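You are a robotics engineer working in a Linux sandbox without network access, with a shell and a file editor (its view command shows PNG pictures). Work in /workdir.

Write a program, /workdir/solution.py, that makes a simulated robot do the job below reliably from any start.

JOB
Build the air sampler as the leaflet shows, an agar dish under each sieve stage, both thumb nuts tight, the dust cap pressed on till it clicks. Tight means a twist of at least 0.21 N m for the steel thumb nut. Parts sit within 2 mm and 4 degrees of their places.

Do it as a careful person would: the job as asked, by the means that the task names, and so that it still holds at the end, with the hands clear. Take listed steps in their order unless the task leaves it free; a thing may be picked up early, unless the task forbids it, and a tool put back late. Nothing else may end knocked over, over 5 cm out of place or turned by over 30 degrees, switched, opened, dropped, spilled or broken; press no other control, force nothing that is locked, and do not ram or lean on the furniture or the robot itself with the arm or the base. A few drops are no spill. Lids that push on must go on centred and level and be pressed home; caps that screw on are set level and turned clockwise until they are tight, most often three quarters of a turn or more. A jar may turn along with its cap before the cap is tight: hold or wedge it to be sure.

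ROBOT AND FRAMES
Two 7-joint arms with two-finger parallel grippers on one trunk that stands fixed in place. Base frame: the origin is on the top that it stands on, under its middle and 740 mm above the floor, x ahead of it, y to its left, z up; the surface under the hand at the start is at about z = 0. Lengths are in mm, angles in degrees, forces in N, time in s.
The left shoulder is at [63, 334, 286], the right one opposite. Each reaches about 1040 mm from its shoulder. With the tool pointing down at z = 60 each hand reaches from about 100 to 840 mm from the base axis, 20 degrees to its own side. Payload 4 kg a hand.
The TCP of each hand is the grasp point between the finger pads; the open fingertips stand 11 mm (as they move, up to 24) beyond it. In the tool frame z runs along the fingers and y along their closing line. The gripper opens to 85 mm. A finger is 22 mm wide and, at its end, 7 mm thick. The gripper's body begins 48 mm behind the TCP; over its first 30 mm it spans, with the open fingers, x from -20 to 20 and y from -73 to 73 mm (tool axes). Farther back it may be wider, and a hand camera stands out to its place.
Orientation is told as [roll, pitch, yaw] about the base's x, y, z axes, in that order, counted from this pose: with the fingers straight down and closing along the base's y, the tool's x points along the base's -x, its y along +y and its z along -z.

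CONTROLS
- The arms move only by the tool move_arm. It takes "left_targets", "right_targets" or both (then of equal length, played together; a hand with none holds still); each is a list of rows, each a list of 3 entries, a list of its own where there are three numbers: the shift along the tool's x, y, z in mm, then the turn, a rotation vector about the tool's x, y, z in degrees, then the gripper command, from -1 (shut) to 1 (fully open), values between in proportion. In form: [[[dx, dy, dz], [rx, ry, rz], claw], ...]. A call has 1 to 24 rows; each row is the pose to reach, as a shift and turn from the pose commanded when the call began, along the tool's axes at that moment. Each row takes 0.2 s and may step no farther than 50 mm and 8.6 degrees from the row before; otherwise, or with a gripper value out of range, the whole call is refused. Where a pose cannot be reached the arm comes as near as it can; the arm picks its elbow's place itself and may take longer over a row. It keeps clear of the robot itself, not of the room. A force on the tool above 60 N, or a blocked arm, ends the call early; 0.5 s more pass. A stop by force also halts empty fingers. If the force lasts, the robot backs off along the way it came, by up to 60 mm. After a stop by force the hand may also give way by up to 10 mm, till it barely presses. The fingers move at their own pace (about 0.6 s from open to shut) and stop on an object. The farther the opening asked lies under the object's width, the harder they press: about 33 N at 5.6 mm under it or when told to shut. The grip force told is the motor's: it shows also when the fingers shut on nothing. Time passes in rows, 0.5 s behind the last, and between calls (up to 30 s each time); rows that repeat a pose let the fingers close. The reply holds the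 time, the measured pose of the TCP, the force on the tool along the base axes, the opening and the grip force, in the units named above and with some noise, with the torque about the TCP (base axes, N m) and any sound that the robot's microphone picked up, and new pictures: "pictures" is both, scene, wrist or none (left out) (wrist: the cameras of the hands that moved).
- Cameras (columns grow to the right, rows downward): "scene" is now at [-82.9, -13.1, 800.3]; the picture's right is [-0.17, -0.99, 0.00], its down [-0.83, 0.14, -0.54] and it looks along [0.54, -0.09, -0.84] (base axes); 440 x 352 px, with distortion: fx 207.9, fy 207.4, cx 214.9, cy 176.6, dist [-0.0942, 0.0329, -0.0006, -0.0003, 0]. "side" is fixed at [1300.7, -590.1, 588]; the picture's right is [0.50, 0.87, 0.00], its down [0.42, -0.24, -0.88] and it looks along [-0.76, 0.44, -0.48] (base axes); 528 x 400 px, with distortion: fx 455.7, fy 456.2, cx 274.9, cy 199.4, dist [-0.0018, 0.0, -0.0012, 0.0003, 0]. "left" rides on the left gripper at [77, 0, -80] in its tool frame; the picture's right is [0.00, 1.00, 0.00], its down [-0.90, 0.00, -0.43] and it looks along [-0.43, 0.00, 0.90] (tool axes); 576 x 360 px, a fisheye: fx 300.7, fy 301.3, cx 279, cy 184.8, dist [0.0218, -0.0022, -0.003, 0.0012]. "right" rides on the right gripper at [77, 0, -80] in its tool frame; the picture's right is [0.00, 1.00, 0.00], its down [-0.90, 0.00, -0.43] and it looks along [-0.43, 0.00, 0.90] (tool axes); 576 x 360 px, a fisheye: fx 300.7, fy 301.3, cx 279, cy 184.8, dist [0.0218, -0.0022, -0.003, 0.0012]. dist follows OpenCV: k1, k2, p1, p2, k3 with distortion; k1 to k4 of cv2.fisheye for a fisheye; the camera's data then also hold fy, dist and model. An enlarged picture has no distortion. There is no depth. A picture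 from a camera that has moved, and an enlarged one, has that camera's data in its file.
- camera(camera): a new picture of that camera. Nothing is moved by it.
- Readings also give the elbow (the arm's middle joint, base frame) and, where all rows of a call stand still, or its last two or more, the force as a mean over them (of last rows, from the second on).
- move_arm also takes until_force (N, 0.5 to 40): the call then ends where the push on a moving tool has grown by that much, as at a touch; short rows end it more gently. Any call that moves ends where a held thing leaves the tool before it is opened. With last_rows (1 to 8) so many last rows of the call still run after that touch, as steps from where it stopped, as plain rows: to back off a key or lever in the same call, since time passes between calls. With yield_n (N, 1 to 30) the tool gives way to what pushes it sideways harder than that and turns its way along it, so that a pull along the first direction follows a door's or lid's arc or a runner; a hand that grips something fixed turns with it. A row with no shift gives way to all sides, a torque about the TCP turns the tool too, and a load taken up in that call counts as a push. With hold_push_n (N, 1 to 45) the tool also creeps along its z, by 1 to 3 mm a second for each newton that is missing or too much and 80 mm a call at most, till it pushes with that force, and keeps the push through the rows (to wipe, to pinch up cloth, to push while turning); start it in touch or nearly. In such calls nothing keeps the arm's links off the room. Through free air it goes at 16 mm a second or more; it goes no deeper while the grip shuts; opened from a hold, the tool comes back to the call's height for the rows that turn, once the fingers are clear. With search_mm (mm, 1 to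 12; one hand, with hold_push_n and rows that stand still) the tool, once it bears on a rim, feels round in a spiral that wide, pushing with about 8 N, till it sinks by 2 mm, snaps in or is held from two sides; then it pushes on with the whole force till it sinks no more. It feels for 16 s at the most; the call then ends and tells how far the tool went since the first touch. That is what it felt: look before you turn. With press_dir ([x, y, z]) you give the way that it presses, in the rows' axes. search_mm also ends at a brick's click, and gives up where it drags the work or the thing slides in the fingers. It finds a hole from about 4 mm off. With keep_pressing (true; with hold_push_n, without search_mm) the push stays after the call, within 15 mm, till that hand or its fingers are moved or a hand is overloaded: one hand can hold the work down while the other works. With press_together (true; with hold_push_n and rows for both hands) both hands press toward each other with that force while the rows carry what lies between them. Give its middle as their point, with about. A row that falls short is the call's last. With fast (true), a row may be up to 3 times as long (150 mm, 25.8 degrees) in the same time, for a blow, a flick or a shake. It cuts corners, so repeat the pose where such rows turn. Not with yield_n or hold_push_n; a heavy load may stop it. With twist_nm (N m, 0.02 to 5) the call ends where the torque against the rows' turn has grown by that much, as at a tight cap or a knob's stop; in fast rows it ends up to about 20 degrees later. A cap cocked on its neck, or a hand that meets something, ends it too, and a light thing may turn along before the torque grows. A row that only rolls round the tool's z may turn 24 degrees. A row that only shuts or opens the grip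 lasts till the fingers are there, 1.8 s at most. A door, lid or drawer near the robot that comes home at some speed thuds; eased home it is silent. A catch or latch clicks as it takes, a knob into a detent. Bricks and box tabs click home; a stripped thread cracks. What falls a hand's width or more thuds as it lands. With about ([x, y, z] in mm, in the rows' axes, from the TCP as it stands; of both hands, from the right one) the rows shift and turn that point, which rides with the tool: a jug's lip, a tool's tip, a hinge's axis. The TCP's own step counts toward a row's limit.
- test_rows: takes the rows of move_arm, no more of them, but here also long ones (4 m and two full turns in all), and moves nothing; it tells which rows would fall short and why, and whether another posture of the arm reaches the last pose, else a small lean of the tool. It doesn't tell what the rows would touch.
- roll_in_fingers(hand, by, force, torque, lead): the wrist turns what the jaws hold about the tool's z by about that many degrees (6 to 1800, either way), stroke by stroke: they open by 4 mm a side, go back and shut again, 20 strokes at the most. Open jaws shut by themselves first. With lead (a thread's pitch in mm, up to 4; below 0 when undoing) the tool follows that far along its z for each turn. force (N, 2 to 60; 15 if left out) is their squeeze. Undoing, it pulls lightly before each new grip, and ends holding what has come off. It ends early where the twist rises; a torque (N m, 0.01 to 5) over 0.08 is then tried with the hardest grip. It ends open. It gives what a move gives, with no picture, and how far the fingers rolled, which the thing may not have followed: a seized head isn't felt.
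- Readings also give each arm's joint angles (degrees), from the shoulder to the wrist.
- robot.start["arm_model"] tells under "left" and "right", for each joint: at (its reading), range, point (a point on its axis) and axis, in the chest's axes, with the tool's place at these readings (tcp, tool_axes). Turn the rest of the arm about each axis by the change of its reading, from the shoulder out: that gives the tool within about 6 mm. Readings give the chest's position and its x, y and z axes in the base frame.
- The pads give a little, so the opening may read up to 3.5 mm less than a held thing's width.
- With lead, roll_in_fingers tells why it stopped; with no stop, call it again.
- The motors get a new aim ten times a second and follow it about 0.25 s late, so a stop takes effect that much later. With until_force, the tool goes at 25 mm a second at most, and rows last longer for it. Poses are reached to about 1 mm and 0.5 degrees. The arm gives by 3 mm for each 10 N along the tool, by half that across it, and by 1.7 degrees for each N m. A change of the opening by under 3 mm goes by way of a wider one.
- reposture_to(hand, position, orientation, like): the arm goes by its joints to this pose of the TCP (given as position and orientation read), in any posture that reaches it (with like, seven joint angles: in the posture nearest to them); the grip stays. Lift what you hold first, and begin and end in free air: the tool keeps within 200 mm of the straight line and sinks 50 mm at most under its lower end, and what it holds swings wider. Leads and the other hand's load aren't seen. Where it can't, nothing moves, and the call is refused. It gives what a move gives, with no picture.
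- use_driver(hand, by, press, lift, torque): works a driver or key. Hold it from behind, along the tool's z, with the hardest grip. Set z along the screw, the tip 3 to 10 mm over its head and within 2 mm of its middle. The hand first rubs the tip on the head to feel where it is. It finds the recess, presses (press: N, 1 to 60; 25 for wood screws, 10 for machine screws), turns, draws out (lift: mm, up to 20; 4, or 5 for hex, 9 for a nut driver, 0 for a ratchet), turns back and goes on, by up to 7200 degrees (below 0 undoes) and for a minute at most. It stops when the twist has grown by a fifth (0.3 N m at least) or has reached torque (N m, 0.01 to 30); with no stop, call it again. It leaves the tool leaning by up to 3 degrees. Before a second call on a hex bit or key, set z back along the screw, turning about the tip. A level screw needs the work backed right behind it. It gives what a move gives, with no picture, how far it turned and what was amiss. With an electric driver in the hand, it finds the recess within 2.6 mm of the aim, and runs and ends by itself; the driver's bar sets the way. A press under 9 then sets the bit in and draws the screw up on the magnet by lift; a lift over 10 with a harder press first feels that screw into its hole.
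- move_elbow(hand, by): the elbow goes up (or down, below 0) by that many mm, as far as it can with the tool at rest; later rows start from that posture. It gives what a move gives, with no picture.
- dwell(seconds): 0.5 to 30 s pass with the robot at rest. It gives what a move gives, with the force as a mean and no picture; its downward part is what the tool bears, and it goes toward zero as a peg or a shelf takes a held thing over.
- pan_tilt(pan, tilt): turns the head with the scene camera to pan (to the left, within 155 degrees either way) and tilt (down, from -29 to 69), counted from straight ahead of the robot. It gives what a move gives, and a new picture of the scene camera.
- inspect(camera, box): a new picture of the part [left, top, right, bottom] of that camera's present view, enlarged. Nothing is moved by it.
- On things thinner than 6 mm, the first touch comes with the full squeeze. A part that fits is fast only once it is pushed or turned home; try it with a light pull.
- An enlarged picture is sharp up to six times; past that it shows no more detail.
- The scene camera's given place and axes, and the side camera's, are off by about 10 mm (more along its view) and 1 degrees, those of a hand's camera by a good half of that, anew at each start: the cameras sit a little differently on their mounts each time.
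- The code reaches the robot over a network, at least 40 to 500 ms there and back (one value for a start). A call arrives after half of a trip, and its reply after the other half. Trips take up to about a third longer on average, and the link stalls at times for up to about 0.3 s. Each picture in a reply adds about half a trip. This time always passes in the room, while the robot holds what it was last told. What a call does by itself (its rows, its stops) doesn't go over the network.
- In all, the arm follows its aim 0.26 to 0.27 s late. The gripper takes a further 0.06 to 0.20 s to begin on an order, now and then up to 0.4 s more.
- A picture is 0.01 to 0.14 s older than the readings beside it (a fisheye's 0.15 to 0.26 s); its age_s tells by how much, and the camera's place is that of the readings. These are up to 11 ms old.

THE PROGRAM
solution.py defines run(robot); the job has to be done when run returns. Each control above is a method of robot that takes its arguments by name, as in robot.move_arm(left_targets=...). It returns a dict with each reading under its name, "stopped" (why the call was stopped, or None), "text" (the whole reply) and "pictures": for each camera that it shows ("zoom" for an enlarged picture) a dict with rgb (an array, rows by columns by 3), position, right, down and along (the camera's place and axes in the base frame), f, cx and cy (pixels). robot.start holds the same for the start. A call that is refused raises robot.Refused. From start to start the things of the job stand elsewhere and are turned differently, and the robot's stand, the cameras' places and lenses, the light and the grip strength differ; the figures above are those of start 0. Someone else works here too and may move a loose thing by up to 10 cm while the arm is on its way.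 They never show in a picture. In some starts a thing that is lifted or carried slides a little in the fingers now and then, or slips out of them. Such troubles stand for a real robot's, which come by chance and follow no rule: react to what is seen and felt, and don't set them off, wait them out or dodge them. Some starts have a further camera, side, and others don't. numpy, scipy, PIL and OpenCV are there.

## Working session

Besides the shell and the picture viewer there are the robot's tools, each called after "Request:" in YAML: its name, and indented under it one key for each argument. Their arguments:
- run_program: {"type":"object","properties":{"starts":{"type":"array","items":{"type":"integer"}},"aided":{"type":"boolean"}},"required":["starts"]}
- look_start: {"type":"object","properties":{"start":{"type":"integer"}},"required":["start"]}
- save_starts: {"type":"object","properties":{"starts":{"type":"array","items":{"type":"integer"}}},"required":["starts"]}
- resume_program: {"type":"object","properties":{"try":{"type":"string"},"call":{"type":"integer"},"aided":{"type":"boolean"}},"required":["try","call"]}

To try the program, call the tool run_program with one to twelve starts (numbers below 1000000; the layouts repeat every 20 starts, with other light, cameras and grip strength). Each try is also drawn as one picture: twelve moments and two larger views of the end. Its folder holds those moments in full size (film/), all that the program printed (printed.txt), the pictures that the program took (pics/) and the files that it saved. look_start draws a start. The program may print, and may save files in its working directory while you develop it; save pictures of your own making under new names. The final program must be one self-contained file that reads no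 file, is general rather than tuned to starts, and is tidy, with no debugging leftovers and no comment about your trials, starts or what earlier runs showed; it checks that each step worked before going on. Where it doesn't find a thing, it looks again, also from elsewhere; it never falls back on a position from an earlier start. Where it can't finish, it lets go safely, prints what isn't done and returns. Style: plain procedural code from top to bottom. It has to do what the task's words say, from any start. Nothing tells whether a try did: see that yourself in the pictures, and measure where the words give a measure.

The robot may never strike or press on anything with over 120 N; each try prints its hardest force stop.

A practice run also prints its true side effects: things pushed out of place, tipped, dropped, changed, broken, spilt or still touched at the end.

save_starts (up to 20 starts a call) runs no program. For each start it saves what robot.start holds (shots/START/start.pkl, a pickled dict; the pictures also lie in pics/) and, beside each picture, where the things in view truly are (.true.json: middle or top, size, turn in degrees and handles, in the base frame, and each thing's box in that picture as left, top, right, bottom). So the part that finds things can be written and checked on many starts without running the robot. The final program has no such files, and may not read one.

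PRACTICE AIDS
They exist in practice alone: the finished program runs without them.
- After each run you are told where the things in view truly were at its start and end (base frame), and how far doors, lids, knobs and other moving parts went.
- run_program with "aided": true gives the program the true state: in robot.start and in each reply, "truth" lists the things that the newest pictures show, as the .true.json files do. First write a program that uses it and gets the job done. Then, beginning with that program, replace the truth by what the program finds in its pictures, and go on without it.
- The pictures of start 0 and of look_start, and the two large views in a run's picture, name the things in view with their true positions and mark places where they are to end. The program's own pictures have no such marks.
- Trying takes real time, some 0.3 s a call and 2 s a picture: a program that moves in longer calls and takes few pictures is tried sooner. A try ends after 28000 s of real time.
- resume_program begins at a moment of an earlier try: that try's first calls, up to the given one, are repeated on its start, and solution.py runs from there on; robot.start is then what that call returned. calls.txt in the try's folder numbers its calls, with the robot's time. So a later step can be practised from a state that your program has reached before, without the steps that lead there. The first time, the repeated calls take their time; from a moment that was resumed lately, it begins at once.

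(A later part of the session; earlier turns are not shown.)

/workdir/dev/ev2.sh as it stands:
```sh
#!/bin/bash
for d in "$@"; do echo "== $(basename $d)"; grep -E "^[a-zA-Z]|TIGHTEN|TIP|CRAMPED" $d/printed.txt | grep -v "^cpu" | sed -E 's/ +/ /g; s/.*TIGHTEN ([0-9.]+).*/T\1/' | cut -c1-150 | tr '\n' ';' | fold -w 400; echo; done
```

Request:
run_program:
  starts: [240,251,254,260,271,274,245,241,252,253,255,256]
  aided: true

```text
start 240: the program ran to its end; ended at 1474 s after 682 calls; force stops 0; side effects: none; picture: runs/044_start240/film.png
truly, at the start (base frame, mm): agar dish middle [376.0, -269.0, 7.0], turned 4.0 degrees; blue sieve stage middle [382.0, -169.0, 13.0], turned 137.0 degrees; agar dish middle [818.0, -157.0, 7.0], turned -12.0 degrees; green sieve stage middle [285.0, -156.0, 13.0], turned 27.0 degrees; agar dish middle [704.0, -190.0, 7.0], turned -173.0 degrees; yellow sieve stage middle [236.0, -319.0, 13.0], turned 104.0 degrees; agar dish middle [933.0, -51.0, 7.0], turned -35.0 degrees; orange sieve stage middle [117.0, -169.0, 13.0], turned -142.0 degrees; agar dish middle [728.0, -389.0, 7.0], turned -9.0 degrees; red sieve stage middle [552.0, -79.0, 13.0], turned -76.0 degrees; inlet cone middle [542.0, -282.0, 28.0], turned -34.0 degrees; black yoke middle [811.0, 42.0, 5.0], turned -85.0 degrees; steel thumb nut middle [714.0, -127.0, 8.0], turned -48.0 degrees; steel thumb nut middle [848.0, -316.0, 8.0], turned -48.0 degrees; white dust cap middle [736.0, -277.0, 8.0], turned -37.0 degrees; sampler leaflet middle [405.0, 120.0, 133.0], turned 13.0 degrees
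truly, at the end (base frame, mm): agar dish middle [550.0, -186.0, 58.0], turned 34.0 degrees; blue sieve stage middle [550.0, -186.0, 43.0], turned 138.0 degrees; agar dish middle [551.0, -186.0, 79.0], turned 15.0 degrees; green sieve stage middle [550.0, -185.0, 64.0], turned 28.0 degrees; agar dish middle [551.0, -185.0, 37.0], turned -173.0 degrees; yellow sieve stage middle [551.0, -185.0, 85.0], turned 140.0 degrees; agar dish middle [550.0, -185.0, 121.0], turned 166.0 degrees; orange sieve stage middle [550.0, -185.0, 106.0], turned 174.0 degrees; agar dish middle [551.0, -185.0, 100.0], turned 49.0 degrees; red sieve stage middle [550.0, -185.0, 127.0], turned -127.0 degrees; inlet cone middle [550.0, -185.0, 163.0], turned 67.0 degrees; black yoke middle [550.0, -186.0, 171.0], turned -180.0 degrees; steel thumb nut middle [615.0, -185.0, 183.0], turned 24.0 degrees; steel thumb nut middle [485.0, -185.0, 183.0], turned 50.0 degrees; white dust cap middle [550.0, -185.0, 187.0], turned 4.0 degrees; sampler leaflet middle [405.0, 120.0, 133.0], turned 13.0 degrees
.3] sup 0.45 true- [-0.86  1.55  0.74  0.  ]
#665 t1441 settle err [-0.17  0.03 -0.15  0.01 -0.1 ]
   #666 t1446.0 move_arm {'until_force': 17.0} stop:  p [550.7, -184.4, 203.6] F [-1.0, -0.8, 14.9] T [-0.05, 0.1, -0.01] w 22.6 {'heard': 'snap'}
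#668 t1448 pressed True True off [ 0.46  0.14 -0.36]
#671 t1451 locate cap True [ 550.5 -186.   179.    40. ] sup 0.67 true- [-0.5  1.   0.   0. ]
#671 t1451 CHECKPOINT cap
the cap has clicked
#676 t1462 CHECKPOINT RECOVER
#682 t1474 END
cpu 83 rss 365

start 251: the program ran to its end; ended at 1550 s after 655 calls; force stops 0; side effects: none; picture: runs/044_start251/film.png
truly, at the start (base frame, mm): agar dish middle [771.0, -352.0, 7.0], turned -47.0 degrees; blue sieve stage middle [401.0, -324.0, 13.0], turned 132.0 degrees; agar dish middle [507.0, -306.0, 7.0], turned -20.0 degrees; green sieve stage middle [229.0, -256.0, 13.0], turned -7.0 degrees; agar dish middle [670.0, -183.0, 7.0], turned 24.0 degrees; yellow sieve stage middle [314.0, -156.0, 13.0], turned -5.0 degrees; agar dish middle [585.0, -86.0, 7.0], turned 153.0 degrees; orange sieve stage middle [496.0, -73.0, 13.0], turned -83.0 degrees; agar dish middle [986.0, -217.0, 7.0], turned 131.0 degrees; red sieve stage middle [318.0, -336.0, 13.0], turned 97.0 degrees; inlet cone middle [709.0, -270.0, 28.0], turned 138.0 degrees; black yoke middle [831.0, -93.0, 5.0], turned 95.0 degrees; steel thumb nut middle [568.0, -16.0, 8.0], turned -9.0 degrees; steel thumb nut middle [640.0, -371.0, 8.0], turned -156.0 degrees; white dust cap middle [650.0, -123.0, 8.0], turned 31.0 degrees; sampler leaflet middle [422.0, 162.0, 133.0], turned -3.0 degrees
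truly, at the end (base frame, mm): agar dish middle [500.0, -184.0, 100.0], turned -7.0 degrees; blue sieve stage middle [500.0, -185.0, 43.0], turned 172.0 degrees; agar dish middle [500.0, -185.0, 37.0], turned 103.0 degrees; green sieve stage middle [500.0, -185.0, 64.0], turned 15.0 degrees; agar dish middle [500.0, -186.0, 79.0], turned 104.0 degrees; yellow sieve stage middle [500.0, -185.0, 85.0], turned 5.0 degrees; agar dish middle [500.0, -185.0, 58.0], turned 133.0 degrees; orange sieve stage middle [500.0, -185.0, 106.0], turned -112.0 degrees; agar dish middle [501.0, -185.0, 121.0], turned -106.0 degrees; red sieve stage middle [501.0, -185.0, 127.0], turned 138.0 degrees; inlet cone middle [500.0, -185.0, 163.0], turned 168.0 degrees; black yoke middle [501.0, -185.0, 171.0], turned 180.0 degrees; steel thumb nut middle [565.0, -185.0, 183.0], turned 48.0 degrees; steel thumb nut middle [435.0, -185.0, 183.0], turned -59.0 degrees; white dust cap middle [500.0, -185.0, 187.0], turned 51.0 degrees; sampler leaflet middle [422.0, 162.0, 133.0], turned -3.0 degrees
 0.54 true- [-0.9  -0.3   0.47  0.  ]
#638 t1514 settle err [ 0.26  0.28 -0.77  0.03  0.1 ]
   #639 t1518.6 move_arm {'until_force': 17.0} stop:  p [501.5, -184.4, 206.7] F [-1.5, 0.0, 13.2] T [-0.05, 0.04, -0.02] w 23.7 {'heard': 'snap'}
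#641 t1521 pressed True True off [-0.52 -0.02 -0.57]
#644 t1524 locate cap True [ 501.05 -184.11  179.     40.2 ] sup 0.7 true- [-1.05 -0.89  0.    0.  ]
#644 t1524 CHECKPOINT cap
the cap has clicked
#649 t1536 CHECKPOINT RECOVER
#655 t1550 END
cpu 75 rss 364

start 254: the program ran to its end; ended at 1981 s after 913 calls; force stops 0; side effects: none; picture: runs/044_start254/film.png
truly, at the start (base frame, mm): agar dish middle [733.0, -283.0, 7.0], turned 95.0 degrees; blue sieve stage middle [359.0, -262.0, 13.0], turned -168.0 degrees; agar dish middle [893.0, -158.0, 7.0], turned -89.0 degrees; green sieve stage middle [286.0, -351.0, 13.0], turned 21.0 degrees; agar dish middle [824.0, -82.0, 7.0], turned -1.0 degrees; yellow sieve stage middle [169.0, -260.0, 13.0], turned -90.0 degrees; agar dish middle [579.0, -281.0, 7.0], turned 128.0 degrees; orange sieve stage middle [480.0, -353.0, 13.0], turned 111.0 degrees; agar dish middle [542.0, -104.0, 7.0], turned 36.0 degrees; red sieve stage middle [208.0, -119.0, 13.0], turned -164.0 degrees; inlet cone middle [756.0, -169.0, 28.0], turned 29.0 degrees; black yoke middle [764.0, 36.0, 5.0], turned -69.0 degrees; steel thumb nut middle [899.0, -273.0, 8.0], turned 134.0 degrees; steel thumb nut middle [632.0, -351.0, 8.0], turned 149.0 degrees; white dust cap middle [656.0, -263.0, 8.0], turned 70.0 degrees; sampler leaflet middle [420.0, 85.0, 133.0], turned -6.0 degrees
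truly, at the end (base frame, mm): agar dish middle [550.0, -184.0, 58.0], turned 136.0 degrees; blue sieve stage middle [550.0, -184.0, 43.0], turned -138.0 degrees; agar dish middle [551.0, -184.0, 121.0], turned -60.0 degrees; green sieve stage middle [550.0, -184.0, 64.0], turned -64.0 degrees; agar dish middle [551.0, -185.0, 100.0], turned 15.0 degrees; yellow sieve stage middle [550.0, -185.0, 85.0], turned -28.0 degrees; agar dish middle [550.0, -185.0, 37.0], turned -111.0 degrees; orange sieve stage middle [550.0, -185.0, 106.0], turned 151.0 degrees; agar dish middle [550.0, -185.0, 79.0], turned 47.0 degrees; red sieve stage middle [550.0, -185.0, 127.0], turned -174.0 degrees; inlet cone middle [550.0, -185.0, 163.0], turned 61.0 degrees; black yoke middle [550.0, -184.0, 171.0], turned -180.0 degrees; steel thumb nut middle [485.0, -185.0, 183.0], turned -128.0 degrees; steel thumb nut middle [615.0, -185.0, 183.0], turned -118.0 degrees; white dust cap middle [550.0, -185.0, 187.0], turned 149.0 degrees; sampler leaflet middle [420.0, 85.0, 133.0], turned -6.0 degrees
52 true- [-1.32 -0.24  0.72  0.  ]
#895 t1946 settle err [-0.03 -0.19 -1.02  0.32  0.1 ]
   #896 t1951.0 move_arm {'until_force': 17.0} stop:  p [550.9, -185.1, 206.0] F [-3.7, -0.6, 13.0] T [-0.03, 0.16, -0.04] w 22.7 {'heard': 'snap'}
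#899 t1954 pressed True True off [ 0.44  0.58 -0.02]
#902 t1957 locate cap True [ 550.84 -185.11  179.     40.3 ] sup 0.67 true- [-0.84  0.11  0.    0.  ]
#902 t1957 CHECKPOINT cap
the cap has clicked
#907 t1968 CHECKPOINT RECOVER
#913 t1981 END
cpu 138 rss 573

start 260: the program ran to its end; ended at 2011 s after 866 calls; force stops 0; side effects: none; picture: runs/044_start260/film.png
truly, at the start (base frame, mm): agar dish middle [376.0, -269.0, 7.0], turned 4.0 degrees; blue sieve stage middle [382.0, -169.0, 13.0], turned 137.0 degrees; agar dish middle [818.0, -157.0, 7.0], turned -12.0 degrees; green sieve stage middle [285.0, -156.0, 13.0], turned 27.0 degrees; agar dish middle [704.0, -190.0, 7.0], turned -173.0 degrees; yellow sieve stage middle [236.0, -319.0, 13.0], turned 104.0 degrees; agar dish middle [933.0, -51.0, 7.0], turned -35.0 degrees; orange sieve stage middle [117.0, -169.0, 13.0], turned -142.0 degrees; agar dish middle [728.0, -389.0, 7.0], turned -9.0 degrees; red sieve stage middle [552.0, -79.0, 13.0], turned -76.0 degrees; inlet cone middle [542.0, -282.0, 28.0], turned -34.0 degrees; black yoke middle [811.0, 42.0, 5.0], turned -85.0 degrees; steel thumb nut middle [714.0, -127.0, 8.0], turned -48.0 degrees; steel thumb nut middle [848.0, -316.0, 8.0], turned -48.0 degrees; white dust cap middle [736.0, -277.0, 8.0], turned -37.0 degrees; sampler leaflet middle [405.0, 120.0, 133.0], turned 13.0 degrees
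truly, at the end (base frame, mm): agar dish middle [550.0, -186.0, 58.0], turned 34.0 degrees; blue sieve stage middle [550.0, -186.0, 43.0], turned 140.0 degrees; agar dish middle [550.0, -184.0, 79.0], turned -110.0 degrees; green sieve stage middle [550.0, -185.0, 64.0], turned -19.0 degrees; agar dish middle [549.0, -185.0, 37.0], turned -174.0 degrees; yellow sieve stage middle [550.0, -185.0, 85.0], turned 141.0 degrees; agar dish middle [550.0, -185.0, 121.0], turned 82.0 degrees; orange sieve stage middle [550.0, -185.0, 106.0], turned 122.0 degrees; agar dish middle [550.0, -185.0, 100.0], turned 31.0 degrees; red sieve stage middle [550.0, -185.0, 127.0], turned -126.0 degrees; inlet cone middle [550.0, -185.0, 163.0], turned -35.0 degrees; black yoke middle [551.0, -185.0, 171.0], turned 0.0 degrees; steel thumb nut middle [615.0, -185.0, 183.0], turned 20.0 degrees; steel thumb nut middle [485.0, -185.0, 183.0], turned 51.0 degrees; white dust cap middle [550.0, -185.0, 187.0], turned 3.0 degrees; sampler leaflet middle [405.0, 120.0, 133.0], turned 13.0 degrees
up 0.45 true- [-0.95 -1.18 -0.1   0.  ]
#848 t1974 settle err [-0.22  0.76 -0.9  -0.05 -0.1 ]
   #849 t1978.7 move_arm {'until_force': 17.0} stop:  p [550.8, -183.9, 207.5] F [-0.4, -0.5, 14.5] T [-0.05, 0.14, 0.03] w 22.8 {'heard': 'snap'}
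#852 t1982 pressed True True off [0.19 0.43 0.3 ]
#855 t1985 locate cap True [ 550.36 -183.57  179.     40.  ] sup 0.7 true- [-0.36 -1.43  0.    0.  ]
#855 t1985 CHECKPOINT cap
the cap has clicked
#860 t1996 CHECKPOINT RECOVER
#866 t2011 END
cpu 137 rss 462

start 271: the program ran to its end; ended at 1929 s after 999 calls; force stops 0; side effects: none; picture: runs/044_start271/film.png
truly, at the start (base frame, mm): agar dish middle [771.0, -352.0, 7.0], turned -47.0 degrees; blue sieve stage middle [401.0, -325.0, 13.0], turned 132.0 degrees; agar dish middle [507.0, -306.0, 7.0], turned -20.0 degrees; green sieve stage middle [229.0, -256.0, 13.0], turned -7.0 degrees; agar dish middle [670.0, -183.0, 7.0], turned 24.0 degrees; yellow sieve stage middle [314.0, -156.0, 13.0], turned -5.0 degrees; agar dish middle [585.0, -86.0, 7.0], turned 153.0 degrees; orange sieve stage middle [496.0, -73.0, 13.0], turned -83.0 degrees; agar dish middle [986.0, -218.0, 7.0], turned 131.0 degrees; red sieve stage middle [318.0, -336.0, 13.0], turned 97.0 degrees; inlet cone middle [709.0, -270.0, 28.0], turned 138.0 degrees; black yoke middle [831.0, -94.0, 5.0], turned 95.0 degrees; steel thumb nut middle [568.0, -16.0, 8.0], turned -9.0 degrees; steel thumb nut middle [639.0, -371.0, 8.0], turned -156.0 degrees; white dust cap middle [650.0, -124.0, 8.0], turned 31.0 degrees; sampler leaflet middle [422.0, 161.0, 133.0], turned -3.0 degrees
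truly, at the end (base frame, mm): agar dish middle [500.0, -185.0, 100.0], turned -7.0 degrees; blue sieve stage middle [500.0, -185.0, 43.0], turned 172.0 degrees; agar dish middle [500.0, -185.0, 37.0], turned 26.0 degrees; green sieve stage middle [500.0, -186.0, 64.0], turned 15.0 degrees; agar dish middle [500.0, -185.0, 79.0], turned 98.0 degrees; yellow sieve stage middle [500.0, -185.0, 85.0], turned 5.0 degrees; agar dish middle [500.0, -185.0, 58.0], turned 133.0 degrees; orange sieve stage middle [500.0, -185.0, 106.0], turned -112.0 degrees; agar dish middle [500.0, -184.0, 121.0], turned -108.0 degrees; red sieve stage middle [500.0, -184.0, 127.0], turned 141.0 degrees; inlet cone middle [499.0, -184.0, 163.0], turned 168.0 degrees; black yoke middle [500.0, -185.0, 171.0], turned 0.0 degrees; steel thumb nut middle [565.0, -185.0, 183.0], turned 43.0 degrees; steel thumb nut middle [435.0, -185.0, 183.0], turned -59.0 degrees; white dust cap middle [499.0, -184.0, 187.0], turned 46.0 degrees; sampler leaflet middle [422.0, 161.0, 133.0], turned -3.0 degrees
 0.44 true- [-0.13  0.34  0.4   0.  ]
#981 t1893 settle err [-0.44  0.2  -0.   -0.28  0.  ]
   #982 t1898.1 move_arm {'until_force': 17.0} stop:  p [500.9, -183.7, 204.2] F [-1.6, -0.2, 12.2] T [0.03, 0.02, 0.07] w 23.6 {'heard': 'snap'}
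#985 t1901 pressed True True off [-0.1   1.08 -2.3 ]
#988 t1904 locate cap True [ 498.83 -183.93  179.     40.1 ] sup 0.62 true- [ 0.17 -0.07  0.    0.  ]
#988 t1904 CHECKPOINT cap
the cap has clicked
#993 t1916 CHECKPOINT RECOVER
#999 t1929 END
cpu 82 rss 364

start 274: the program ran to its end; ended at 1701 s after 683 calls; force stops 0; side effects: none; picture: runs/044_start274/film.png
truly, at the start (base frame, mm): agar dish middle [733.0, -284.0, 7.0], turned 95.0 degrees; blue sieve stage middle [359.0, -262.0, 13.0], turned -168.0 degrees; agar dish middle [893.0, -158.0, 7.0], turned -89.0 degrees; green sieve stage middle [286.0, -351.0, 13.0], turned 21.0 degrees; agar dish middle [824.0, -82.0, 7.0], turned -1.0 degrees; yellow sieve stage middle [169.0, -260.0, 13.0], turned -90.0 degrees; agar dish middle [579.0, -281.0, 7.0], turned 128.0 degrees; orange sieve stage middle [480.0, -353.0, 13.0], turned 111.0 degrees; agar dish middle [542.0, -104.0, 7.0], turned 36.0 degrees; red sieve stage middle [208.0, -119.0, 13.0], turned -164.0 degrees; inlet cone middle [756.0, -169.0, 28.0], turned 29.0 degrees; black yoke middle [764.0, 36.0, 5.0], turned -69.0 degrees; steel thumb nut middle [899.0, -273.0, 8.0], turned 134.0 degrees; steel thumb nut middle [631.0, -351.0, 8.0], turned 149.0 degrees; white dust cap middle [656.0, -263.0, 8.0], turned 70.0 degrees; sampler leaflet middle [420.0, 84.0, 133.0], turned -6.0 degrees
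truly, at the end (base frame, mm): agar dish middle [550.0, -185.0, 79.0], turned 136.0 degrees; blue sieve stage middle [550.0, -185.0, 43.0], turned -138.0 degrees; agar dish middle [550.0, -184.0, 121.0], turned -60.0 degrees; green sieve stage middle [550.0, -185.0, 64.0], turned -163.0 degrees; agar dish middle [550.0, -185.0, 100.0], turned 14.0 degrees; yellow sieve stage middle [550.0, -185.0, 85.0], turned -114.0 degrees; agar dish middle [549.0, -185.0, 58.0], turned -111.0 degrees; orange sieve stage middle [550.0, -184.0, 106.0], turned 150.0 degrees; agar dish middle [550.0, -185.0, 37.0], turned -14.0 degrees; red sieve stage middle [551.0, -184.0, 127.0], turned -174.0 degrees; inlet cone middle [551.0, -184.0, 163.0], turned 60.0 degrees; black yoke middle [551.0, -185.0, 171.0], turned 180.0 degrees; steel thumb nut middle [485.0, -185.0, 183.0], turned -125.0 degrees; steel thumb nut middle [615.0, -185.0, 183.0], turned -117.0 degrees; white dust cap middle [551.0, -184.0, 187.0], turned 149.0 degrees; sampler leaflet middle [420.0, 84.0, 133.0], turned -6.0 degrees
.1] sup 0.49 true- [0.21 0.72 0.1  1.  ]
#665 t1662 settle err [-0.13  0.12 -0.    0.15  0.  ]
   #666 t1667.5 move_arm {'until_force': 17.0} stop:  p [552.4, -183.6, 205.1] F [-3.0, -0.6, 14.6] T [-0.1, 0.13, 0.02] w 22.8 {'heard': 'snap'}
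#669 t1671 pressed True True off [0.67 0.05 0.09]
#672 t1675 locate cap True [ 551.44 -185.17  179.     39.6 ] sup 0.69 true- [-0.44  1.17  0.    0.  ]
#672 t1675 CHECKPOINT cap
the cap has clicked
#677 t1686 CHECKPOINT RECOVER
#683 t1701 END
cpu 77 rss 362

start 245: the program ran to its end; ended at 1642 s after 712 calls; force stops 0; side effects: none; picture: runs/044_start245/film.png
truly, at the start (base frame, mm): agar dish middle [533.0, -283.0, 7.0], turned 10.0 degrees; blue sieve stage middle [90.0, -93.0, 13.0], turned -136.0 degrees; agar dish middle [280.0, -260.0, 7.0], turned -165.0 degrees; green sieve stage middle [202.0, -158.0, 13.0], turned -150.0 degrees; agar dish middle [404.0, -99.0, 7.0], turned 119.0 degrees; yellow sieve stage middle [-83.0, -121.0, 13.0], turned -2.0 degrees; agar dish middle [435.0, -259.0, 7.0], turned -104.0 degrees; orange sieve stage middle [150.0, -259.0, 13.0], turned 120.0 degrees; agar dish middle [607.0, -261.0, 7.0], turned 112.0 degrees; red sieve stage middle [195.0, -50.0, 13.0], turned -40.0 degrees; inlet cone middle [483.0, -24.0, 28.0], turned 156.0 degrees; black yoke middle [335.0, -20.0, 5.0], turned 13.0 degrees; steel thumb nut middle [400.0, -359.0, 8.0], turned -160.0 degrees; steel thumb nut middle [470.0, -168.0, 8.0], turned 158.0 degrees; white dust cap middle [682.0, -310.0, 8.0], turned -6.0 degrees; sampler leaflet middle [320.0, 138.0, 133.0], turned 3.0 degrees
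truly, at the end (base frame, mm): agar dish middle [350.0, -185.0, 100.0], turned 48.0 degrees; blue sieve stage middle [350.0, -185.0, 43.0], turned -63.0 degrees; agar dish middle [350.0, -186.0, 37.0], turned -61.0 degrees; green sieve stage middle [350.0, -185.0, 64.0], turned 58.0 degrees; agar dish middle [350.0, -185.0, 58.0], turned 70.0 degrees; yellow sieve stage middle [350.0, -186.0, 85.0], turned 10.0 degrees; agar dish middle [350.0, -184.0, 79.0], turned 17.0 degrees; orange sieve stage middle [350.0, -185.0, 106.0], turned 82.0 degrees; agar dish middle [350.0, -185.0, 121.0], turned 142.0 degrees; red sieve stage middle [350.0, -185.0, 127.0], turned -50.0 degrees; inlet cone middle [349.0, -185.0, 163.0], turned 156.0 degrees; black yoke middle [350.0, -185.0, 171.0], turned 0.0 degrees; steel thumb nut middle [285.0, -185.0, 183.0], turned -49.0 degrees; steel thumb nut middle [415.0, -185.0, 183.0], turned -96.0 degrees; white dust cap middle [349.0, -185.0, 187.0], turned 42.0 degrees; sampler leaflet middle [320.0, 138.0, 133.0], turned 3.0 degrees
0.2  -0.36 -0.1 ]
   #698 t1613.2 move_arm {'until_force': 17.0} stop: stopped in row 21 (right hand): the force on the tool changed by as much as p [351.4, -184.3, 205.9] F [-1.3, -0.2, 1.1] T [0.0, -0.02, 0.03] w 23.3 {'heard': 'snap'}
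#698 t1613 pressed True True off [ 0.63  0.51 -0.5 ]
#701 t1617 locate cap True [ 350.32 -184.71  179.     39.7 ] sup 0.69 true- [-1.32 -0.29  0.    0.  ]
#701 t1617 CHECKPOINT cap
the cap has clicked
#706 t1627 CHECKPOINT RECOVER
#712 t1642 END
cpu 81 rss 367

start 241: the program ran to its end; ended at 2053 s after 798 calls; force stops 0; side effects: none; picture: runs/044_start241/film.png
truly, at the start (base frame, mm): agar dish middle [363.0, 75.0, 7.0], turned -43.0 degrees; blue sieve stage middle [320.0, -4.0, 13.0], turned -147.0 degrees; agar dish middle [267.0, 181.0, 7.0], turned 97.0 degrees; green sieve stage middle [56.0, 211.0, 13.0], turned 31.0 degrees; agar dish middle [225.0, 380.0, 7.0], turned 91.0 degrees; yellow sieve stage middle [237.0, -330.0, 13.0], turned -53.0 degrees; agar dish middle [208.0, 479.0, 7.0], turned 54.0 degrees; orange sieve stage middle [343.0, -232.0, 13.0], turned -94.0 degrees; agar dish middle [365.0, 401.0, 7.0], turned 85.0 degrees; red sieve stage middle [157.0, -238.0, 13.0], turned -29.0 degrees; inlet cone middle [299.0, 373.0, 28.0], turned -180.0 degrees; black yoke middle [127.0, -89.0, 5.0], turned 152.0 degrees; steel thumb nut middle [106.0, 96.0, 8.0], turned 73.0 degrees; steel thumb nut middle [284.0, 79.0, 8.0], turned -21.0 degrees; white dust cap middle [139.0, 206.0, 8.0], turned -135.0 degrees
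truly, at the end (base frame, mm): agar dish middle [186.0, 50.0, 58.0], turned -44.0 degrees; blue sieve stage middle [185.0, 50.0, 43.0], turned -147.0 degrees; agar dish middle [184.0, 50.0, 37.0], turned 78.0 degrees; green sieve stage middle [185.0, 50.0, 64.0], turned 65.0 degrees; agar dish middle [184.0, 50.0, 79.0], turned 2.0 degrees; yellow sieve stage middle [185.0, 50.0, 85.0], turned -34.0 degrees; agar dish middle [185.0, 50.0, 121.0], turned -36.0 degrees; orange sieve stage middle [184.0, 50.0, 106.0], turned -65.0 degrees; agar dish middle [185.0, 50.0, 100.0], turned 25.0 degrees; red sieve stage middle [184.0, 50.0, 127.0], turned -4.0 degrees; inlet cone middle [184.0, 50.0, 163.0], turned 158.0 degrees; black yoke middle [185.0, 49.0, 171.0], turned -90.0 degrees; steel thumb nut middle [185.0, 115.0, 183.0], turned 33.0 degrees; steel thumb nut middle [185.0, -15.0, 183.0], turned 105.0 degrees; white dust cap middle [184.0, 50.0, 187.0], turned -75.0 degrees
0.7  1.02 0.3 ]
#788 t2029 locate cap True [184.97  51.24 179.    49.6 ] sup 0.72 true- [-0.97 -1.24  0.    0.  ]
#788 t2029 CHECKPOINT cap
the cap has clicked
#793 t2040 CHECKPOINT RECOVER
   #796 t2048.5 move_elbow {'hand': 'right', 'by': 10.0} stop:  p [372.5, -609.1, 417.0] F [-0.1, 0.6, -0.2] T [-0.01, 0.01, -0.03] w 85.3 
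   #798 t2053.2 move_elbow {'hand': 'right', 'by': 10.0} stop:  p [243.2, -553.5, 420.5] F [0.6, 0.5, -1.0] T [0.01, 0.01, -0.01] w 85.3 
#798 t2053 END
cpu 101 rss 412

start 252: the program ran to its end; ended at 1552 s after 691 calls; force stops 0; side effects: none; picture: runs/044_start252/film.png
truly, at the start (base frame, mm): agar dish middle [443.0, -289.0, 7.0], turned -131.0 degrees; blue sieve stage middle [268.0, -249.0, 13.0], turned -36.0 degrees; agar dish middle [517.0, -295.0, 7.0], turned 101.0 degrees; green sieve stage middle [363.0, -261.0, 13.0], turned -83.0 degrees; agar dish middle [903.0, -284.0, 7.0], turned -87.0 degrees; yellow sieve stage middle [190.0, -335.0, 13.0], turned -98.0 degrees; agar dish middle [680.0, -126.0, 7.0], turned -77.0 degrees; orange sieve stage middle [162.0, -159.0, 13.0], turned 14.0 degrees; agar dish middle [775.0, -196.0, 7.0], turned -162.0 degrees; red sieve stage middle [417.0, -411.0, 13.0], turned -52.0 degrees; inlet cone middle [641.0, -320.0, 28.0], turned -152.0 degrees; black yoke middle [808.0, -30.0, 5.0], turned 21.0 degrees; steel thumb nut middle [555.0, -108.0, 8.0], turned 57.0 degrees; steel thumb nut middle [589.0, -47.0, 8.0], turned 2.0 degrees; white dust cap middle [999.0, -297.0, 8.0], turned -87.0 degrees; sampler leaflet middle [527.0, 195.0, 133.0], turned 18.0 degrees
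truly, at the end (base frame, mm): agar dish middle [551.0, -184.0, 79.0], turned -32.0 degrees; blue sieve stage middle [550.0, -184.0, 43.0], turned -159.0 degrees; agar dish middle [550.0, -185.0, 37.0], turned 100.0 degrees; green sieve stage middle [551.0, -184.0, 64.0], turned -53.0 degrees; agar dish middle [550.0, -185.0, 121.0], turned -46.0 degrees; yellow sieve stage middle [551.0, -185.0, 85.0], turned -59.0 degrees; agar dish middle [550.0, -184.0, 58.0], turned -58.0 degrees; orange sieve stage middle [551.0, -185.0, 106.0], turned 117.0 degrees; agar dish middle [551.0, -185.0, 100.0], turned -131.0 degrees; red sieve stage middle [550.0, -184.0, 127.0], turned -2.0 degrees; inlet cone middle [550.0, -184.0, 163.0], turned -112.0 degrees; black yoke middle [550.0, -185.0, 171.0], turned 0.0 degrees; steel thumb nut middle [615.0, -185.0, 183.0], turned 56.0 degrees; steel thumb nut middle [485.0, -185.0, 183.0], turned 71.0 degrees; white dust cap middle [550.0, -184.0, 187.0], turned 42.0 degrees; sampler leaflet middle [527.0, 195.0, 133.0], turned 18.0 degrees
0} stop:  p [551.3, -183.4, 206.1] F [-3.5, -0.8, 16.0] T [-0.11, 0.09, 0.0] w 23.2 {'heard': 'snap'}
#676 t1524 pressed True True off [0.31 0.48 0.2 ]
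#679 t1527 locate cap True [ 551.07 -183.37  179.     39.9 ] sup 0.67 true- [-1.07 -0.63  0.    0.  ]
#679 t1527 CHECKPOINT cap
   #681 t1532.5 move_elbow {'hand': 'right', 'by': 10.0} stop:  p [549.2, -213.1, 326.1] F [-0.8, -0.5, -0.4] T [0.0, -0.01, 0.03] w 84.8 
the cap has clicked
#685 t1538 CHECKPOINT RECOVER
#691 t1552 END
cpu 73 rss 363

start 253: the program ran to its end; ended at 1923 s after 823 calls; force stops 0; side effects: none; picture: runs/044_start253/film.png
truly, at the start (base frame, mm): agar dish middle [133.0, -5.0, 7.0], turned -136.0 degrees; blue sieve stage middle [319.0, -345.0, 13.0], turned -151.0 degrees; agar dish middle [305.0, -180.0, 7.0], turned -125.0 degrees; green sieve stage middle [101.0, -209.0, 13.0], turned -143.0 degrees; agar dish middle [183.0, 260.0, 7.0], turned 158.0 degrees; yellow sieve stage middle [143.0, -567.0, 13.0], turned -42.0 degrees; agar dish middle [168.0, 343.0, 7.0], turned 118.0 degrees; orange sieve stage middle [165.0, -353.0, 13.0], turned 145.0 degrees; agar dish middle [173.0, 68.0, 7.0], turned 153.0 degrees; red sieve stage middle [243.0, -467.0, 13.0], turned 147.0 degrees; inlet cone middle [390.0, -148.0, 28.0], turned -104.0 degrees; black yoke middle [40.0, 162.0, 5.0], turned 69.0 degrees; steel thumb nut middle [339.0, -75.0, 8.0], turned -154.0 degrees; steel thumb nut middle [274.0, -73.0, 8.0], turned -43.0 degrees; white dust cap middle [320.0, 80.0, 8.0], turned -62.0 degrees
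truly, at the end (base frame, mm): agar dish middle [185.0, -150.0, 58.0], turned -46.0 degrees; blue sieve stage middle [185.0, -150.0, 43.0], turned -164.0 degrees; agar dish middle [185.0, -150.0, 37.0], turned -155.0 degrees; green sieve stage middle [185.0, -150.0, 64.0], turned 131.0 degrees; agar dish middle [185.0, -151.0, 100.0], turned -141.0 degrees; yellow sieve stage middle [185.0, -151.0, 85.0], turned -167.0 degrees; agar dish middle [185.0, -151.0, 121.0], turned -170.0 degrees; orange sieve stage middle [185.0, -151.0, 106.0], turned 84.0 degrees; agar dish middle [185.0, -150.0, 79.0], turned 173.0 degrees; red sieve stage middle [185.0, -150.0, 127.0], turned 22.0 degrees; inlet cone middle [184.0, -150.0, 163.0], turned -95.0 degrees; black yoke middle [185.0, -150.0, 171.0], turned -90.0 degrees; steel thumb nut middle [185.0, -215.0, 183.0], turned -102.0 degrees; steel thumb nut middle [185.0, -85.0, 183.0], turned -39.0 degrees; white dust cap middle [184.0, -150.0, 187.0], turned -72.0 degrees
0} stop:  p [184.9, -151.4, 207.5] F [-0.6, 2.9, 14.2] T [0.13, 0.0, -0.03] w 24.2 {'heard': 'snap'}
#811 t1898 pressed True True off [ 0.13 -0.27  0.3 ]
#814 t1901 locate cap True [ 184.76 -150.68  179.    -50.1 ] sup 0.71 true- [-0.76  0.68  0.    0.  ]
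#814 t1901 CHECKPOINT cap
the cap has clicked
#819 t1911 CHECKPOINT RECOVER
   #823 t1922.7 move_elbow {'hand': 'left', 'by': 10.0} stop:  p [246.7, 552.5, 421.4] F [-0.3, -0.2, 0.2] T [-0.01, 0.0, -0.03] w 84.5 
#823 t1923 END
cpu 97 rss 416

start 255: the program ran to its end; ended at 1671 s after 728 calls; force stops 0; side effects: none; picture: runs/044_start255/film.png
truly, at the start (base frame, mm): agar dish middle [290.0, -350.0, 7.0], turned -149.0 degrees; blue sieve stage middle [151.0, -170.0, 13.0], turned -164.0 degrees; agar dish middle [324.0, -187.0, 7.0], turned 41.0 degrees; green sieve stage middle [396.0, 4.0, 13.0], turned 62.0 degrees; agar dish middle [587.0, -361.0, 7.0], turned -125.0 degrees; yellow sieve stage middle [33.0, -165.0, 13.0], turned -19.0 degrees; agar dish middle [365.0, -89.0, 7.0], turned 156.0 degrees; orange sieve stage middle [123.0, -64.0, 13.0], turned 123.0 degrees; agar dish middle [630.0, -211.0, 7.0], turned 39.0 degrees; red sieve stage middle [194.0, -346.0, 13.0], turned -54.0 degrees; inlet cone middle [532.0, -64.0, 28.0], turned 123.0 degrees; black yoke middle [667.0, -106.0, 5.0], turned 154.0 degrees; steel thumb nut middle [764.0, -363.0, 8.0], turned 22.0 degrees; steel thumb nut middle [867.0, -336.0, 8.0], turned -119.0 degrees; white dust cap middle [404.0, -322.0, 8.0], turned -18.0 degrees; sampler leaflet middle [473.0, 202.0, 133.0], turned 14.0 degrees
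truly, at the end (base frame, mm): agar dish middle [451.0, -185.0, 100.0], turned 132.0 degrees; blue sieve stage middle [450.0, -185.0, 43.0], turned -69.0 degrees; agar dish middle [450.0, -185.0, 121.0], turned 5.0 degrees; green sieve stage middle [450.0, -185.0, 64.0], turned 42.0 degrees; agar dish middle [450.0, -185.0, 79.0], turned -86.0 degrees; yellow sieve stage middle [450.0, -185.0, 85.0], turned -33.0 degrees; agar dish middle [450.0, -186.0, 37.0], turned 136.0 degrees; orange sieve stage middle [450.0, -185.0, 106.0], turned 64.0 degrees; agar dish middle [450.0, -185.0, 58.0], turned 69.0 degrees; red sieve stage middle [449.0, -185.0, 127.0], turned -3.0 degrees; inlet cone middle [450.0, -185.0, 163.0], turned 134.0 degrees; black yoke middle [450.0, -186.0, 171.0], turned 180.0 degrees; steel thumb nut middle [515.0, -185.0, 183.0], turned 111.0 degrees; steel thumb nut middle [385.0, -185.0, 183.0], turned 88.0 degrees; white dust cap middle [450.0, -185.0, 187.0], turned 22.0 degrees; sampler leaflet middle [473.0, 202.0, 133.0], turned 14.0 degrees
95 -0.06  0.  ]
   #714 t1642.3 move_arm {'until_force': 17.0} stop: stopped in row 21 (right hand): the force on the tool changed by as much as p [451.3, -184.4, 205.8] F [-0.6, -0.1, 1.7] T [-0.01, -0.01, 0.0] w 23.8 {'heard': 'snap'}
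#714 t1642 pressed True True off [ 0.9   0.23 -0.45]
#717 t1646 locate cap True [ 450.71 -185.12  179.     40.  ] sup 0.66 true- [-0.71  0.12  0.    0.  ]
#717 t1646 CHECKPOINT cap
the cap has clicked
#722 t1657 CHECKPOINT RECOVER
#728 t1671 END
cpu 100 rss 360

start 256: the program ran to its end; ended at 1506 s after 726 calls; force stops 0; side effects: none; picture: runs/044_start256/film.png
truly, at the start (base frame, mm): agar dish middle [870.0, -135.0, 7.0], turned 35.0 degrees; blue sieve stage middle [263.0, -378.0, 13.0], turned 82.0 degrees; agar dish middle [863.0, -266.0, 7.0], turned -23.0 degrees; green sieve stage middle [180.0, -207.0, 13.0], turned 27.0 degrees; agar dish middle [551.0, -294.0, 7.0], turned -47.0 degrees; yellow sieve stage middle [263.0, -296.0, 13.0], turned -77.0 degrees; agar dish middle [631.0, -336.0, 7.0], turned 12.0 degrees; orange sieve stage middle [622.0, -93.0, 13.0], turned -171.0 degrees; agar dish middle [544.0, -358.0, 7.0], turned 85.0 degrees; red sieve stage middle [245.0, -8.0, 13.0], turned -76.0 degrees; inlet cone middle [419.0, -195.0, 28.0], turned 179.0 degrees; black yoke middle [1013.0, -294.0, 5.0], turned 12.0 degrees; steel thumb nut middle [728.0, -207.0, 8.0], turned 20.0 degrees; steel thumb nut middle [780.0, -273.0, 8.0], turned -23.0 degrees; white dust cap middle [794.0, -77.0, 8.0], turned 98.0 degrees; sampler leaflet middle [558.0, 164.0, 133.0], turned 13.0 degrees
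truly, at the end (base frame, mm): agar dish middle [551.0, -185.0, 121.0], turned 66.0 degrees; blue sieve stage middle [550.0, -185.0, 43.0], turned 8.0 degrees; agar dish middle [550.0, -186.0, 100.0], turned 18.0 degrees; green sieve stage middle [550.0, -185.0, 64.0], turned 13.0 degrees; agar dish middle [550.0, -185.0, 37.0], turned 63.0 degrees; yellow sieve stage middle [550.0, -185.0, 85.0], turned 71.0 degrees; agar dish middle [551.0, -185.0, 58.0], turned 52.0 degrees; orange sieve stage middle [550.0, -185.0, 106.0], turned 149.0 degrees; agar dish middle [550.0, -185.0, 79.0], turned 125.0 degrees; red sieve stage middle [550.0, -185.0, 127.0], turned -96.0 degrees; inlet cone middle [549.0, -186.0, 163.0], turned 169.0 degrees; black yoke middle [550.0, -185.0, 171.0], turned 0.0 degrees; steel thumb nut middle [615.0, -185.0, 183.0], turned 100.0 degrees; steel thumb nut middle [485.0, -185.0, 183.0], turned 81.0 degrees; white dust cap middle [549.0, -186.0, 187.0], turned 114.0 degrees; sampler leaflet middle [558.0, 164.0, 133.0], turned 13.0 degrees
sup 0.47 true- [-1.03 -0.05 -0.2   0.  ]
#708 t1470 settle err [-0.16  0.37  0.9   0.21 -0.1 ]
   #709 t1475.4 move_arm {'until_force': 17.0} stop:  p [550.4, -185.3, 206.3] F [-2.0, 0.6, 15.1] T [-0.07, 0.14, 0.02] w 22.7 {'heard': 'snap'}
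#712 t1478 pressed True True off [0.17 0.51 0.2 ]
#715 t1482 locate cap True [ 550.46 -185.43  179.     40.5 ] sup 0.69 true- [-1.46 -0.57  0.    0.  ]
#715 t1482 CHECKPOINT cap
the cap has clicked
#720 t1492 CHECKPOINT RECOVER
#726 t1506 END
cpu 72 rss 363
```

```bash
cd /workdir/dev; nproc; ./ev2.sh ../runs/044_* | cut -c1-400; cd ../runs; for d in 044_*; do if grep -q "APPROACH yoke.*skew [1-9]" $d/printed.txt; then echo "== $d"; grep -E "APPROACH yoke|^the .*yoke|locate yoke|fell short" $d/printed.txt | sed -E 's/^#[0-9]+ t[0-9]+ //; s/ +/ /g; s/sup.*//' | cut -c1-90; fi; done 2>/dev/null
```

```text
2
== 044_start240
the orange needs another grasp;the dish has slipped out of the fingers;the nut has slipped out of the fingers;T0.42;nut 1 is tight: it bears 0.42 N m;T0.35;nut 2 is tight: it bears 0.35 N m;T0.37;nut 1 is tight: it bears 0.37 N m;the cap has clicked;
== 044_start241
the dish has slipped out of the fingers;the red has slipped out of the fingers;T0.4;nut 1 is tight: it bears 0.40 N m;T0.45;nut 2 is tight: it bears 0.45 N m;T0.38;nut 1 is tight: it bears 0.38 N m;the cap has clicked;
== 044_start245
the yellow needs another grasp;the orange has slipped out of the fingers;T0.34;nut 1 is tight: it bears 0.34 N m;T0.34;nut 2 is tight: it bears 0.34 N m;T0.31;T0.38;nut 1 is tight: it bears 0.38 N m;the cap has clicked;
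== 044_start251
the dish is not where it was;T0.36;nut 1 is tight: it bears 0.36 N m;T0.37;nut 2 is tight: it bears 0.37 N m;T0.36;nut 1 is tight: it bears 0.36 N m;the cap has clicked;
== 044_start252
T0.36;nut 1 is tight: it bears 0.36 N m;T0.34;nut 2 is tight: it bears 0.34 N m;T0.34;nut 1 is tight: it bears 0.34 N m;the cap has clicked;
== 044_start253
#195 t470 APPROACH green left [ 101. -209. 30. 35. 0.] open 62 skew 0 CRAMPED merit 11.3;the right hand fell short of its goal;T0.4;nut 1 is tight: it bears 0.40 N m;T0.37;nut 2 is tight: it bears 0.37 N m;T0.41;nut 1 is tight: it bears 0.41 N m;the cap has clicked;
== 044_start254
the dish is not where it was;the dish has slipped out of the fingers;the yellow has slipped out of the fingers;#261 t571 TIP lying stage [12.69 0.18 36.91];#275 t603 TIP stage [ 5.44 0. 26.07];the dish has slipped out of the fingers;the yoke needs another grasp;the yoke has slipped out of the fingers;the yoke has slipped out of the fingers;T0.29;T0.35;nut 1 is tight: it bears 0.35 N m;T0.3;T0.34;n
ut 2 is tight: it bears 0.34 N m;T0.34;nut 1 is tight: it bears 0.34 N m;the cap has clicked;
== 044_start255
the right camera does not see the base from enough sides;the dish is not where it was;the blue has slipped out of the fingers;the dish has slipped out of the fingers;the dish has slipped out of the fingers;the nut has slipped out of the fingers;T0.47;nut 1 is tight: it bears 0.47 N m;T0.41;nut 2 is tight: it bears 0.41 N m;T0.44;nut 1 is tight: it bears 0.44 N m;the cap has clicked;
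== 044_start256
T0.31;T0.3;T0.37;nut 1 is tight: it bears 0.37 N m;T0.35;nut 2 is tight: it bears 0.35 N m;T0.33;T0.37;nut 1 is tight: it bears 0.37 N m;the cap has clicked;
== 044_start260
the blue is not where it was;the green has slipped out of the fingers;#177 t427 TIP lying stage [11.99 -0.07 37.88];#193 t461 TIP stage [ 6.71 -0.02 26.52];the dish has slipped out of the fingers;#276 t657 TIP lying dish [ 2.08 -0.01 37.87];#292 t689 TIP dish [ 6.82 -0.01 29.25];the orange has slipped out of the fingers;T0.41;nut 1 is tight: it bears 0.41 N m;T0.4;nut 2 is tight: it bears 0.40 N m
;T0.41;nut 1 is tight: it bears 0.41 N m;the cap has clicked;
== 044_start271
the dish needs another grasp;T0.24;T0.24;T0.22;T0.28;T0.27;nut 1 is tight: it bears 0.28 N m;T0.26;T0.28;T0.31;T0.21;T0.28;T0.25;nut 2 is tight: it bears 0.31 N m;T0.27;T0.28;T0.3;T0.3;T0.23;nut 1 is tight: it bears 0.30 N m;the cap has clicked;
== 044_start274
T0.35;nut 1 is tight: it bears 0.35 N m;T0.37;nut 2 is tight: it bears 0.37 N m;T0.34;nut 1 is tight: it bears 0.34 N m;the cap has clicked;
== 044_start240
APPROACH yoke right [809. 38. 27. 65. 32.] open 68 skew 30 merit 37.4
locate yoke True [811.27 41.38 0. 95. ] 
APPROACH yoke right [809. 33. 27. 73. 40.] open 50 skew 0 merit 36.3
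locate yoke True [811.94 38.23 0. 72.5 ] 
APPROACH yoke right [ 626. -375. 25. -5. 0.] open 50 skew 0 merit 41.0
locate yoke True [ 627.71 -376.25 0. 175.37] 
locate yoke True [ 549.98 -186.98 165.5 0.16] 
== 044_start251
APPROACH yoke right [829. -96. 27. 65. 32.] open 68 skew 30 merit 36.7
locate yoke True [831.13 -92.87 0. 94.69] 
APPROACH yoke right [830. -95. 27. 67. 32.] open 57 skew 15 merit 36.6
locate yoke True [832.11 -91.81 0. 81.88] 
APPROACH yoke right [831. -96. 27. 68. 32.] open 50 skew 0 merit 36.6
locate yoke True [832.04 -92.39 0. 68.18] 
APPROACH yoke right [ 476. -351. 25. 267. 0.] open 50 skew 0 merit 35.6
locate yoke True [ 476.44 -351.75 0. 87.42] 
locate yoke True [ 501.59 -184.8 165.5 -0.26] 
== 044_start253
the right hand fell short of its goal
APPROACH yoke right [ 39. 162. 25. 234. 0.] open 57 skew 15 merit 26.1
locate yoke True [ 39.97 161.5 0. 69.22] 
APPROACH yoke left [175. 100. 25. 255. 0.] open 50 skew 0 merit 38.5
locate yoke True [175.01 99.47 0. 74.89] 
locate yoke True [ 185.08 -150.23 165.5 -89.97] 
== 044_start254
APPROACH yoke right [763. 34. 28. 80. 24.] open 68 skew 30 merit 37.0
the yoke needs another grasp
APPROACH yoke right [764. 32. 27. 81. 32.] open 68 skew 30 merit 36.3
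locate yoke True [764.82 36.01 0. 111.01] 
APPROACH yoke right [767. 34. 27. 85. 32.] open 57 skew 15 merit 36.3
locate yoke True [767.3 37.46 0. 99.73] 
APPROACH yoke right [769. 34. 27. 82. 32.] open 57 skew 15 merit 36.4
locate yoke True [768.79 37.25 0. 96.67] 
APPROACH yoke right [769. 34. 27. 79. 32.] open 57 skew 15 merit 36.4
locate yoke True [769.98 38.54 0. 93.9 ] 
the yoke has slipped out of the fingers
APPROACH yoke right [770. 32. 28. 71. 24.] open 50 skew 0 merit 37.4
locate yoke True [771.35 34.59 0. 71.27] 
the yoke has slipped out of the fingers
APPROACH yoke right [775. 31. 28. 72. 24.] open 50 skew 0 merit 37.4
locate yoke True [775.39 31.66 0. 71.8 ] 
APPROACH yoke right [ 376. -350. 25. 86. 0.] open 50 skew 0 merit 35.6
locate yoke True [ 376.18 -348.97 0. 86.01] 
locate yoke True [ 550.48 -184.28 165.5 -0.03] 
== 044_start260
APPROACH yoke right [809. 39. 27. 65. 32.] open 68 skew 30 merit 37.4
locate yoke True [811.27 42.23 0. 94.98] 
APPROACH yoke right [810. 40. 27. 68. 32.] open 57 skew 15 merit 37.3
locate yoke True [811.61 43.61 0. 83.43] 
APPROACH yoke right [810. 39. 27. 65. 32.] open 57 skew 15 merit 37.4
locate yoke True [812.01 42.81 0. 80.32] 
APPROACH yoke right [811. 36. 27. 77. 40.] open 50 skew 0 merit 36.4
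locate yoke True [812.68 42.3 0. 76.69] 
APPROACH yoke right [ 501. -350. 25. 268. 0.] open 50 skew 0 merit 35.6
locate yoke True [ 501.66 -350.32 0. 87.69] 
locate yoke True [ 551.04 -184.59 165.5 -0. ] 
== 044_start271
APPROACH yoke right [828. -97. 27. 65. 32.] open 68 skew 30 merit 36.6
locate yoke True [829.96 -93.8 0. 94.67] 
APPROACH yoke right [829. -97. 27. 68. 32.] open 57 skew 15 merit 36.6
locate yoke True [830.26 -93.85 0. 82.57] 
APPROACH yoke right [827. -96. 27. 65. 32.] open 57 skew 15 merit 36.6
locate yoke True [829.15 -92.7 0. 79.82] 
APPROACH yoke right [828. -94. 28. 62. 24.] open 57 skew 15 merit 37.5
locate yoke True [828.56 -92.49 0. 76.64] 
APPROACH yoke right [275. -75. 25. 140. 0.] open 50 skew 0 merit 35.6
locate yoke True [273.43 -75.03 0. 140.22] 
locate yoke True [ 499.39 -184.61 165.5 0.16] 
== 044_start274
APPROACH yoke right [763. 31. 27. 81. 32.] open 68 skew 30 merit 36.3
locate yoke True [763.74 35.3 0. 111.13] 
APPROACH yoke right [764. 30. 27. 81. 32.] open 57 skew 15 merit 36.3
locate yoke True [764.37 34.17 0. 96.12] 
APPROACH yoke right [764. 32. 28. 77. 24.] open 57 skew 15 merit 37.1
locate yoke True [764.67 33.63 0. 91.54] 
APPROACH yoke right [765. 30. 27. 86. 32.] open 50 skew 0 merit 36.2
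locate yoke True [765.31 34.44 0. 86.02] 
APPROACH yoke right [ 500. -349. 25. -2. 0.] open 50 skew 0 merit 41.0
locate yoke True [ 501.3 -350.4 0. 177.64] 
locate yoke True [ 550.63 -185.46 165.5 -0.08] 
```

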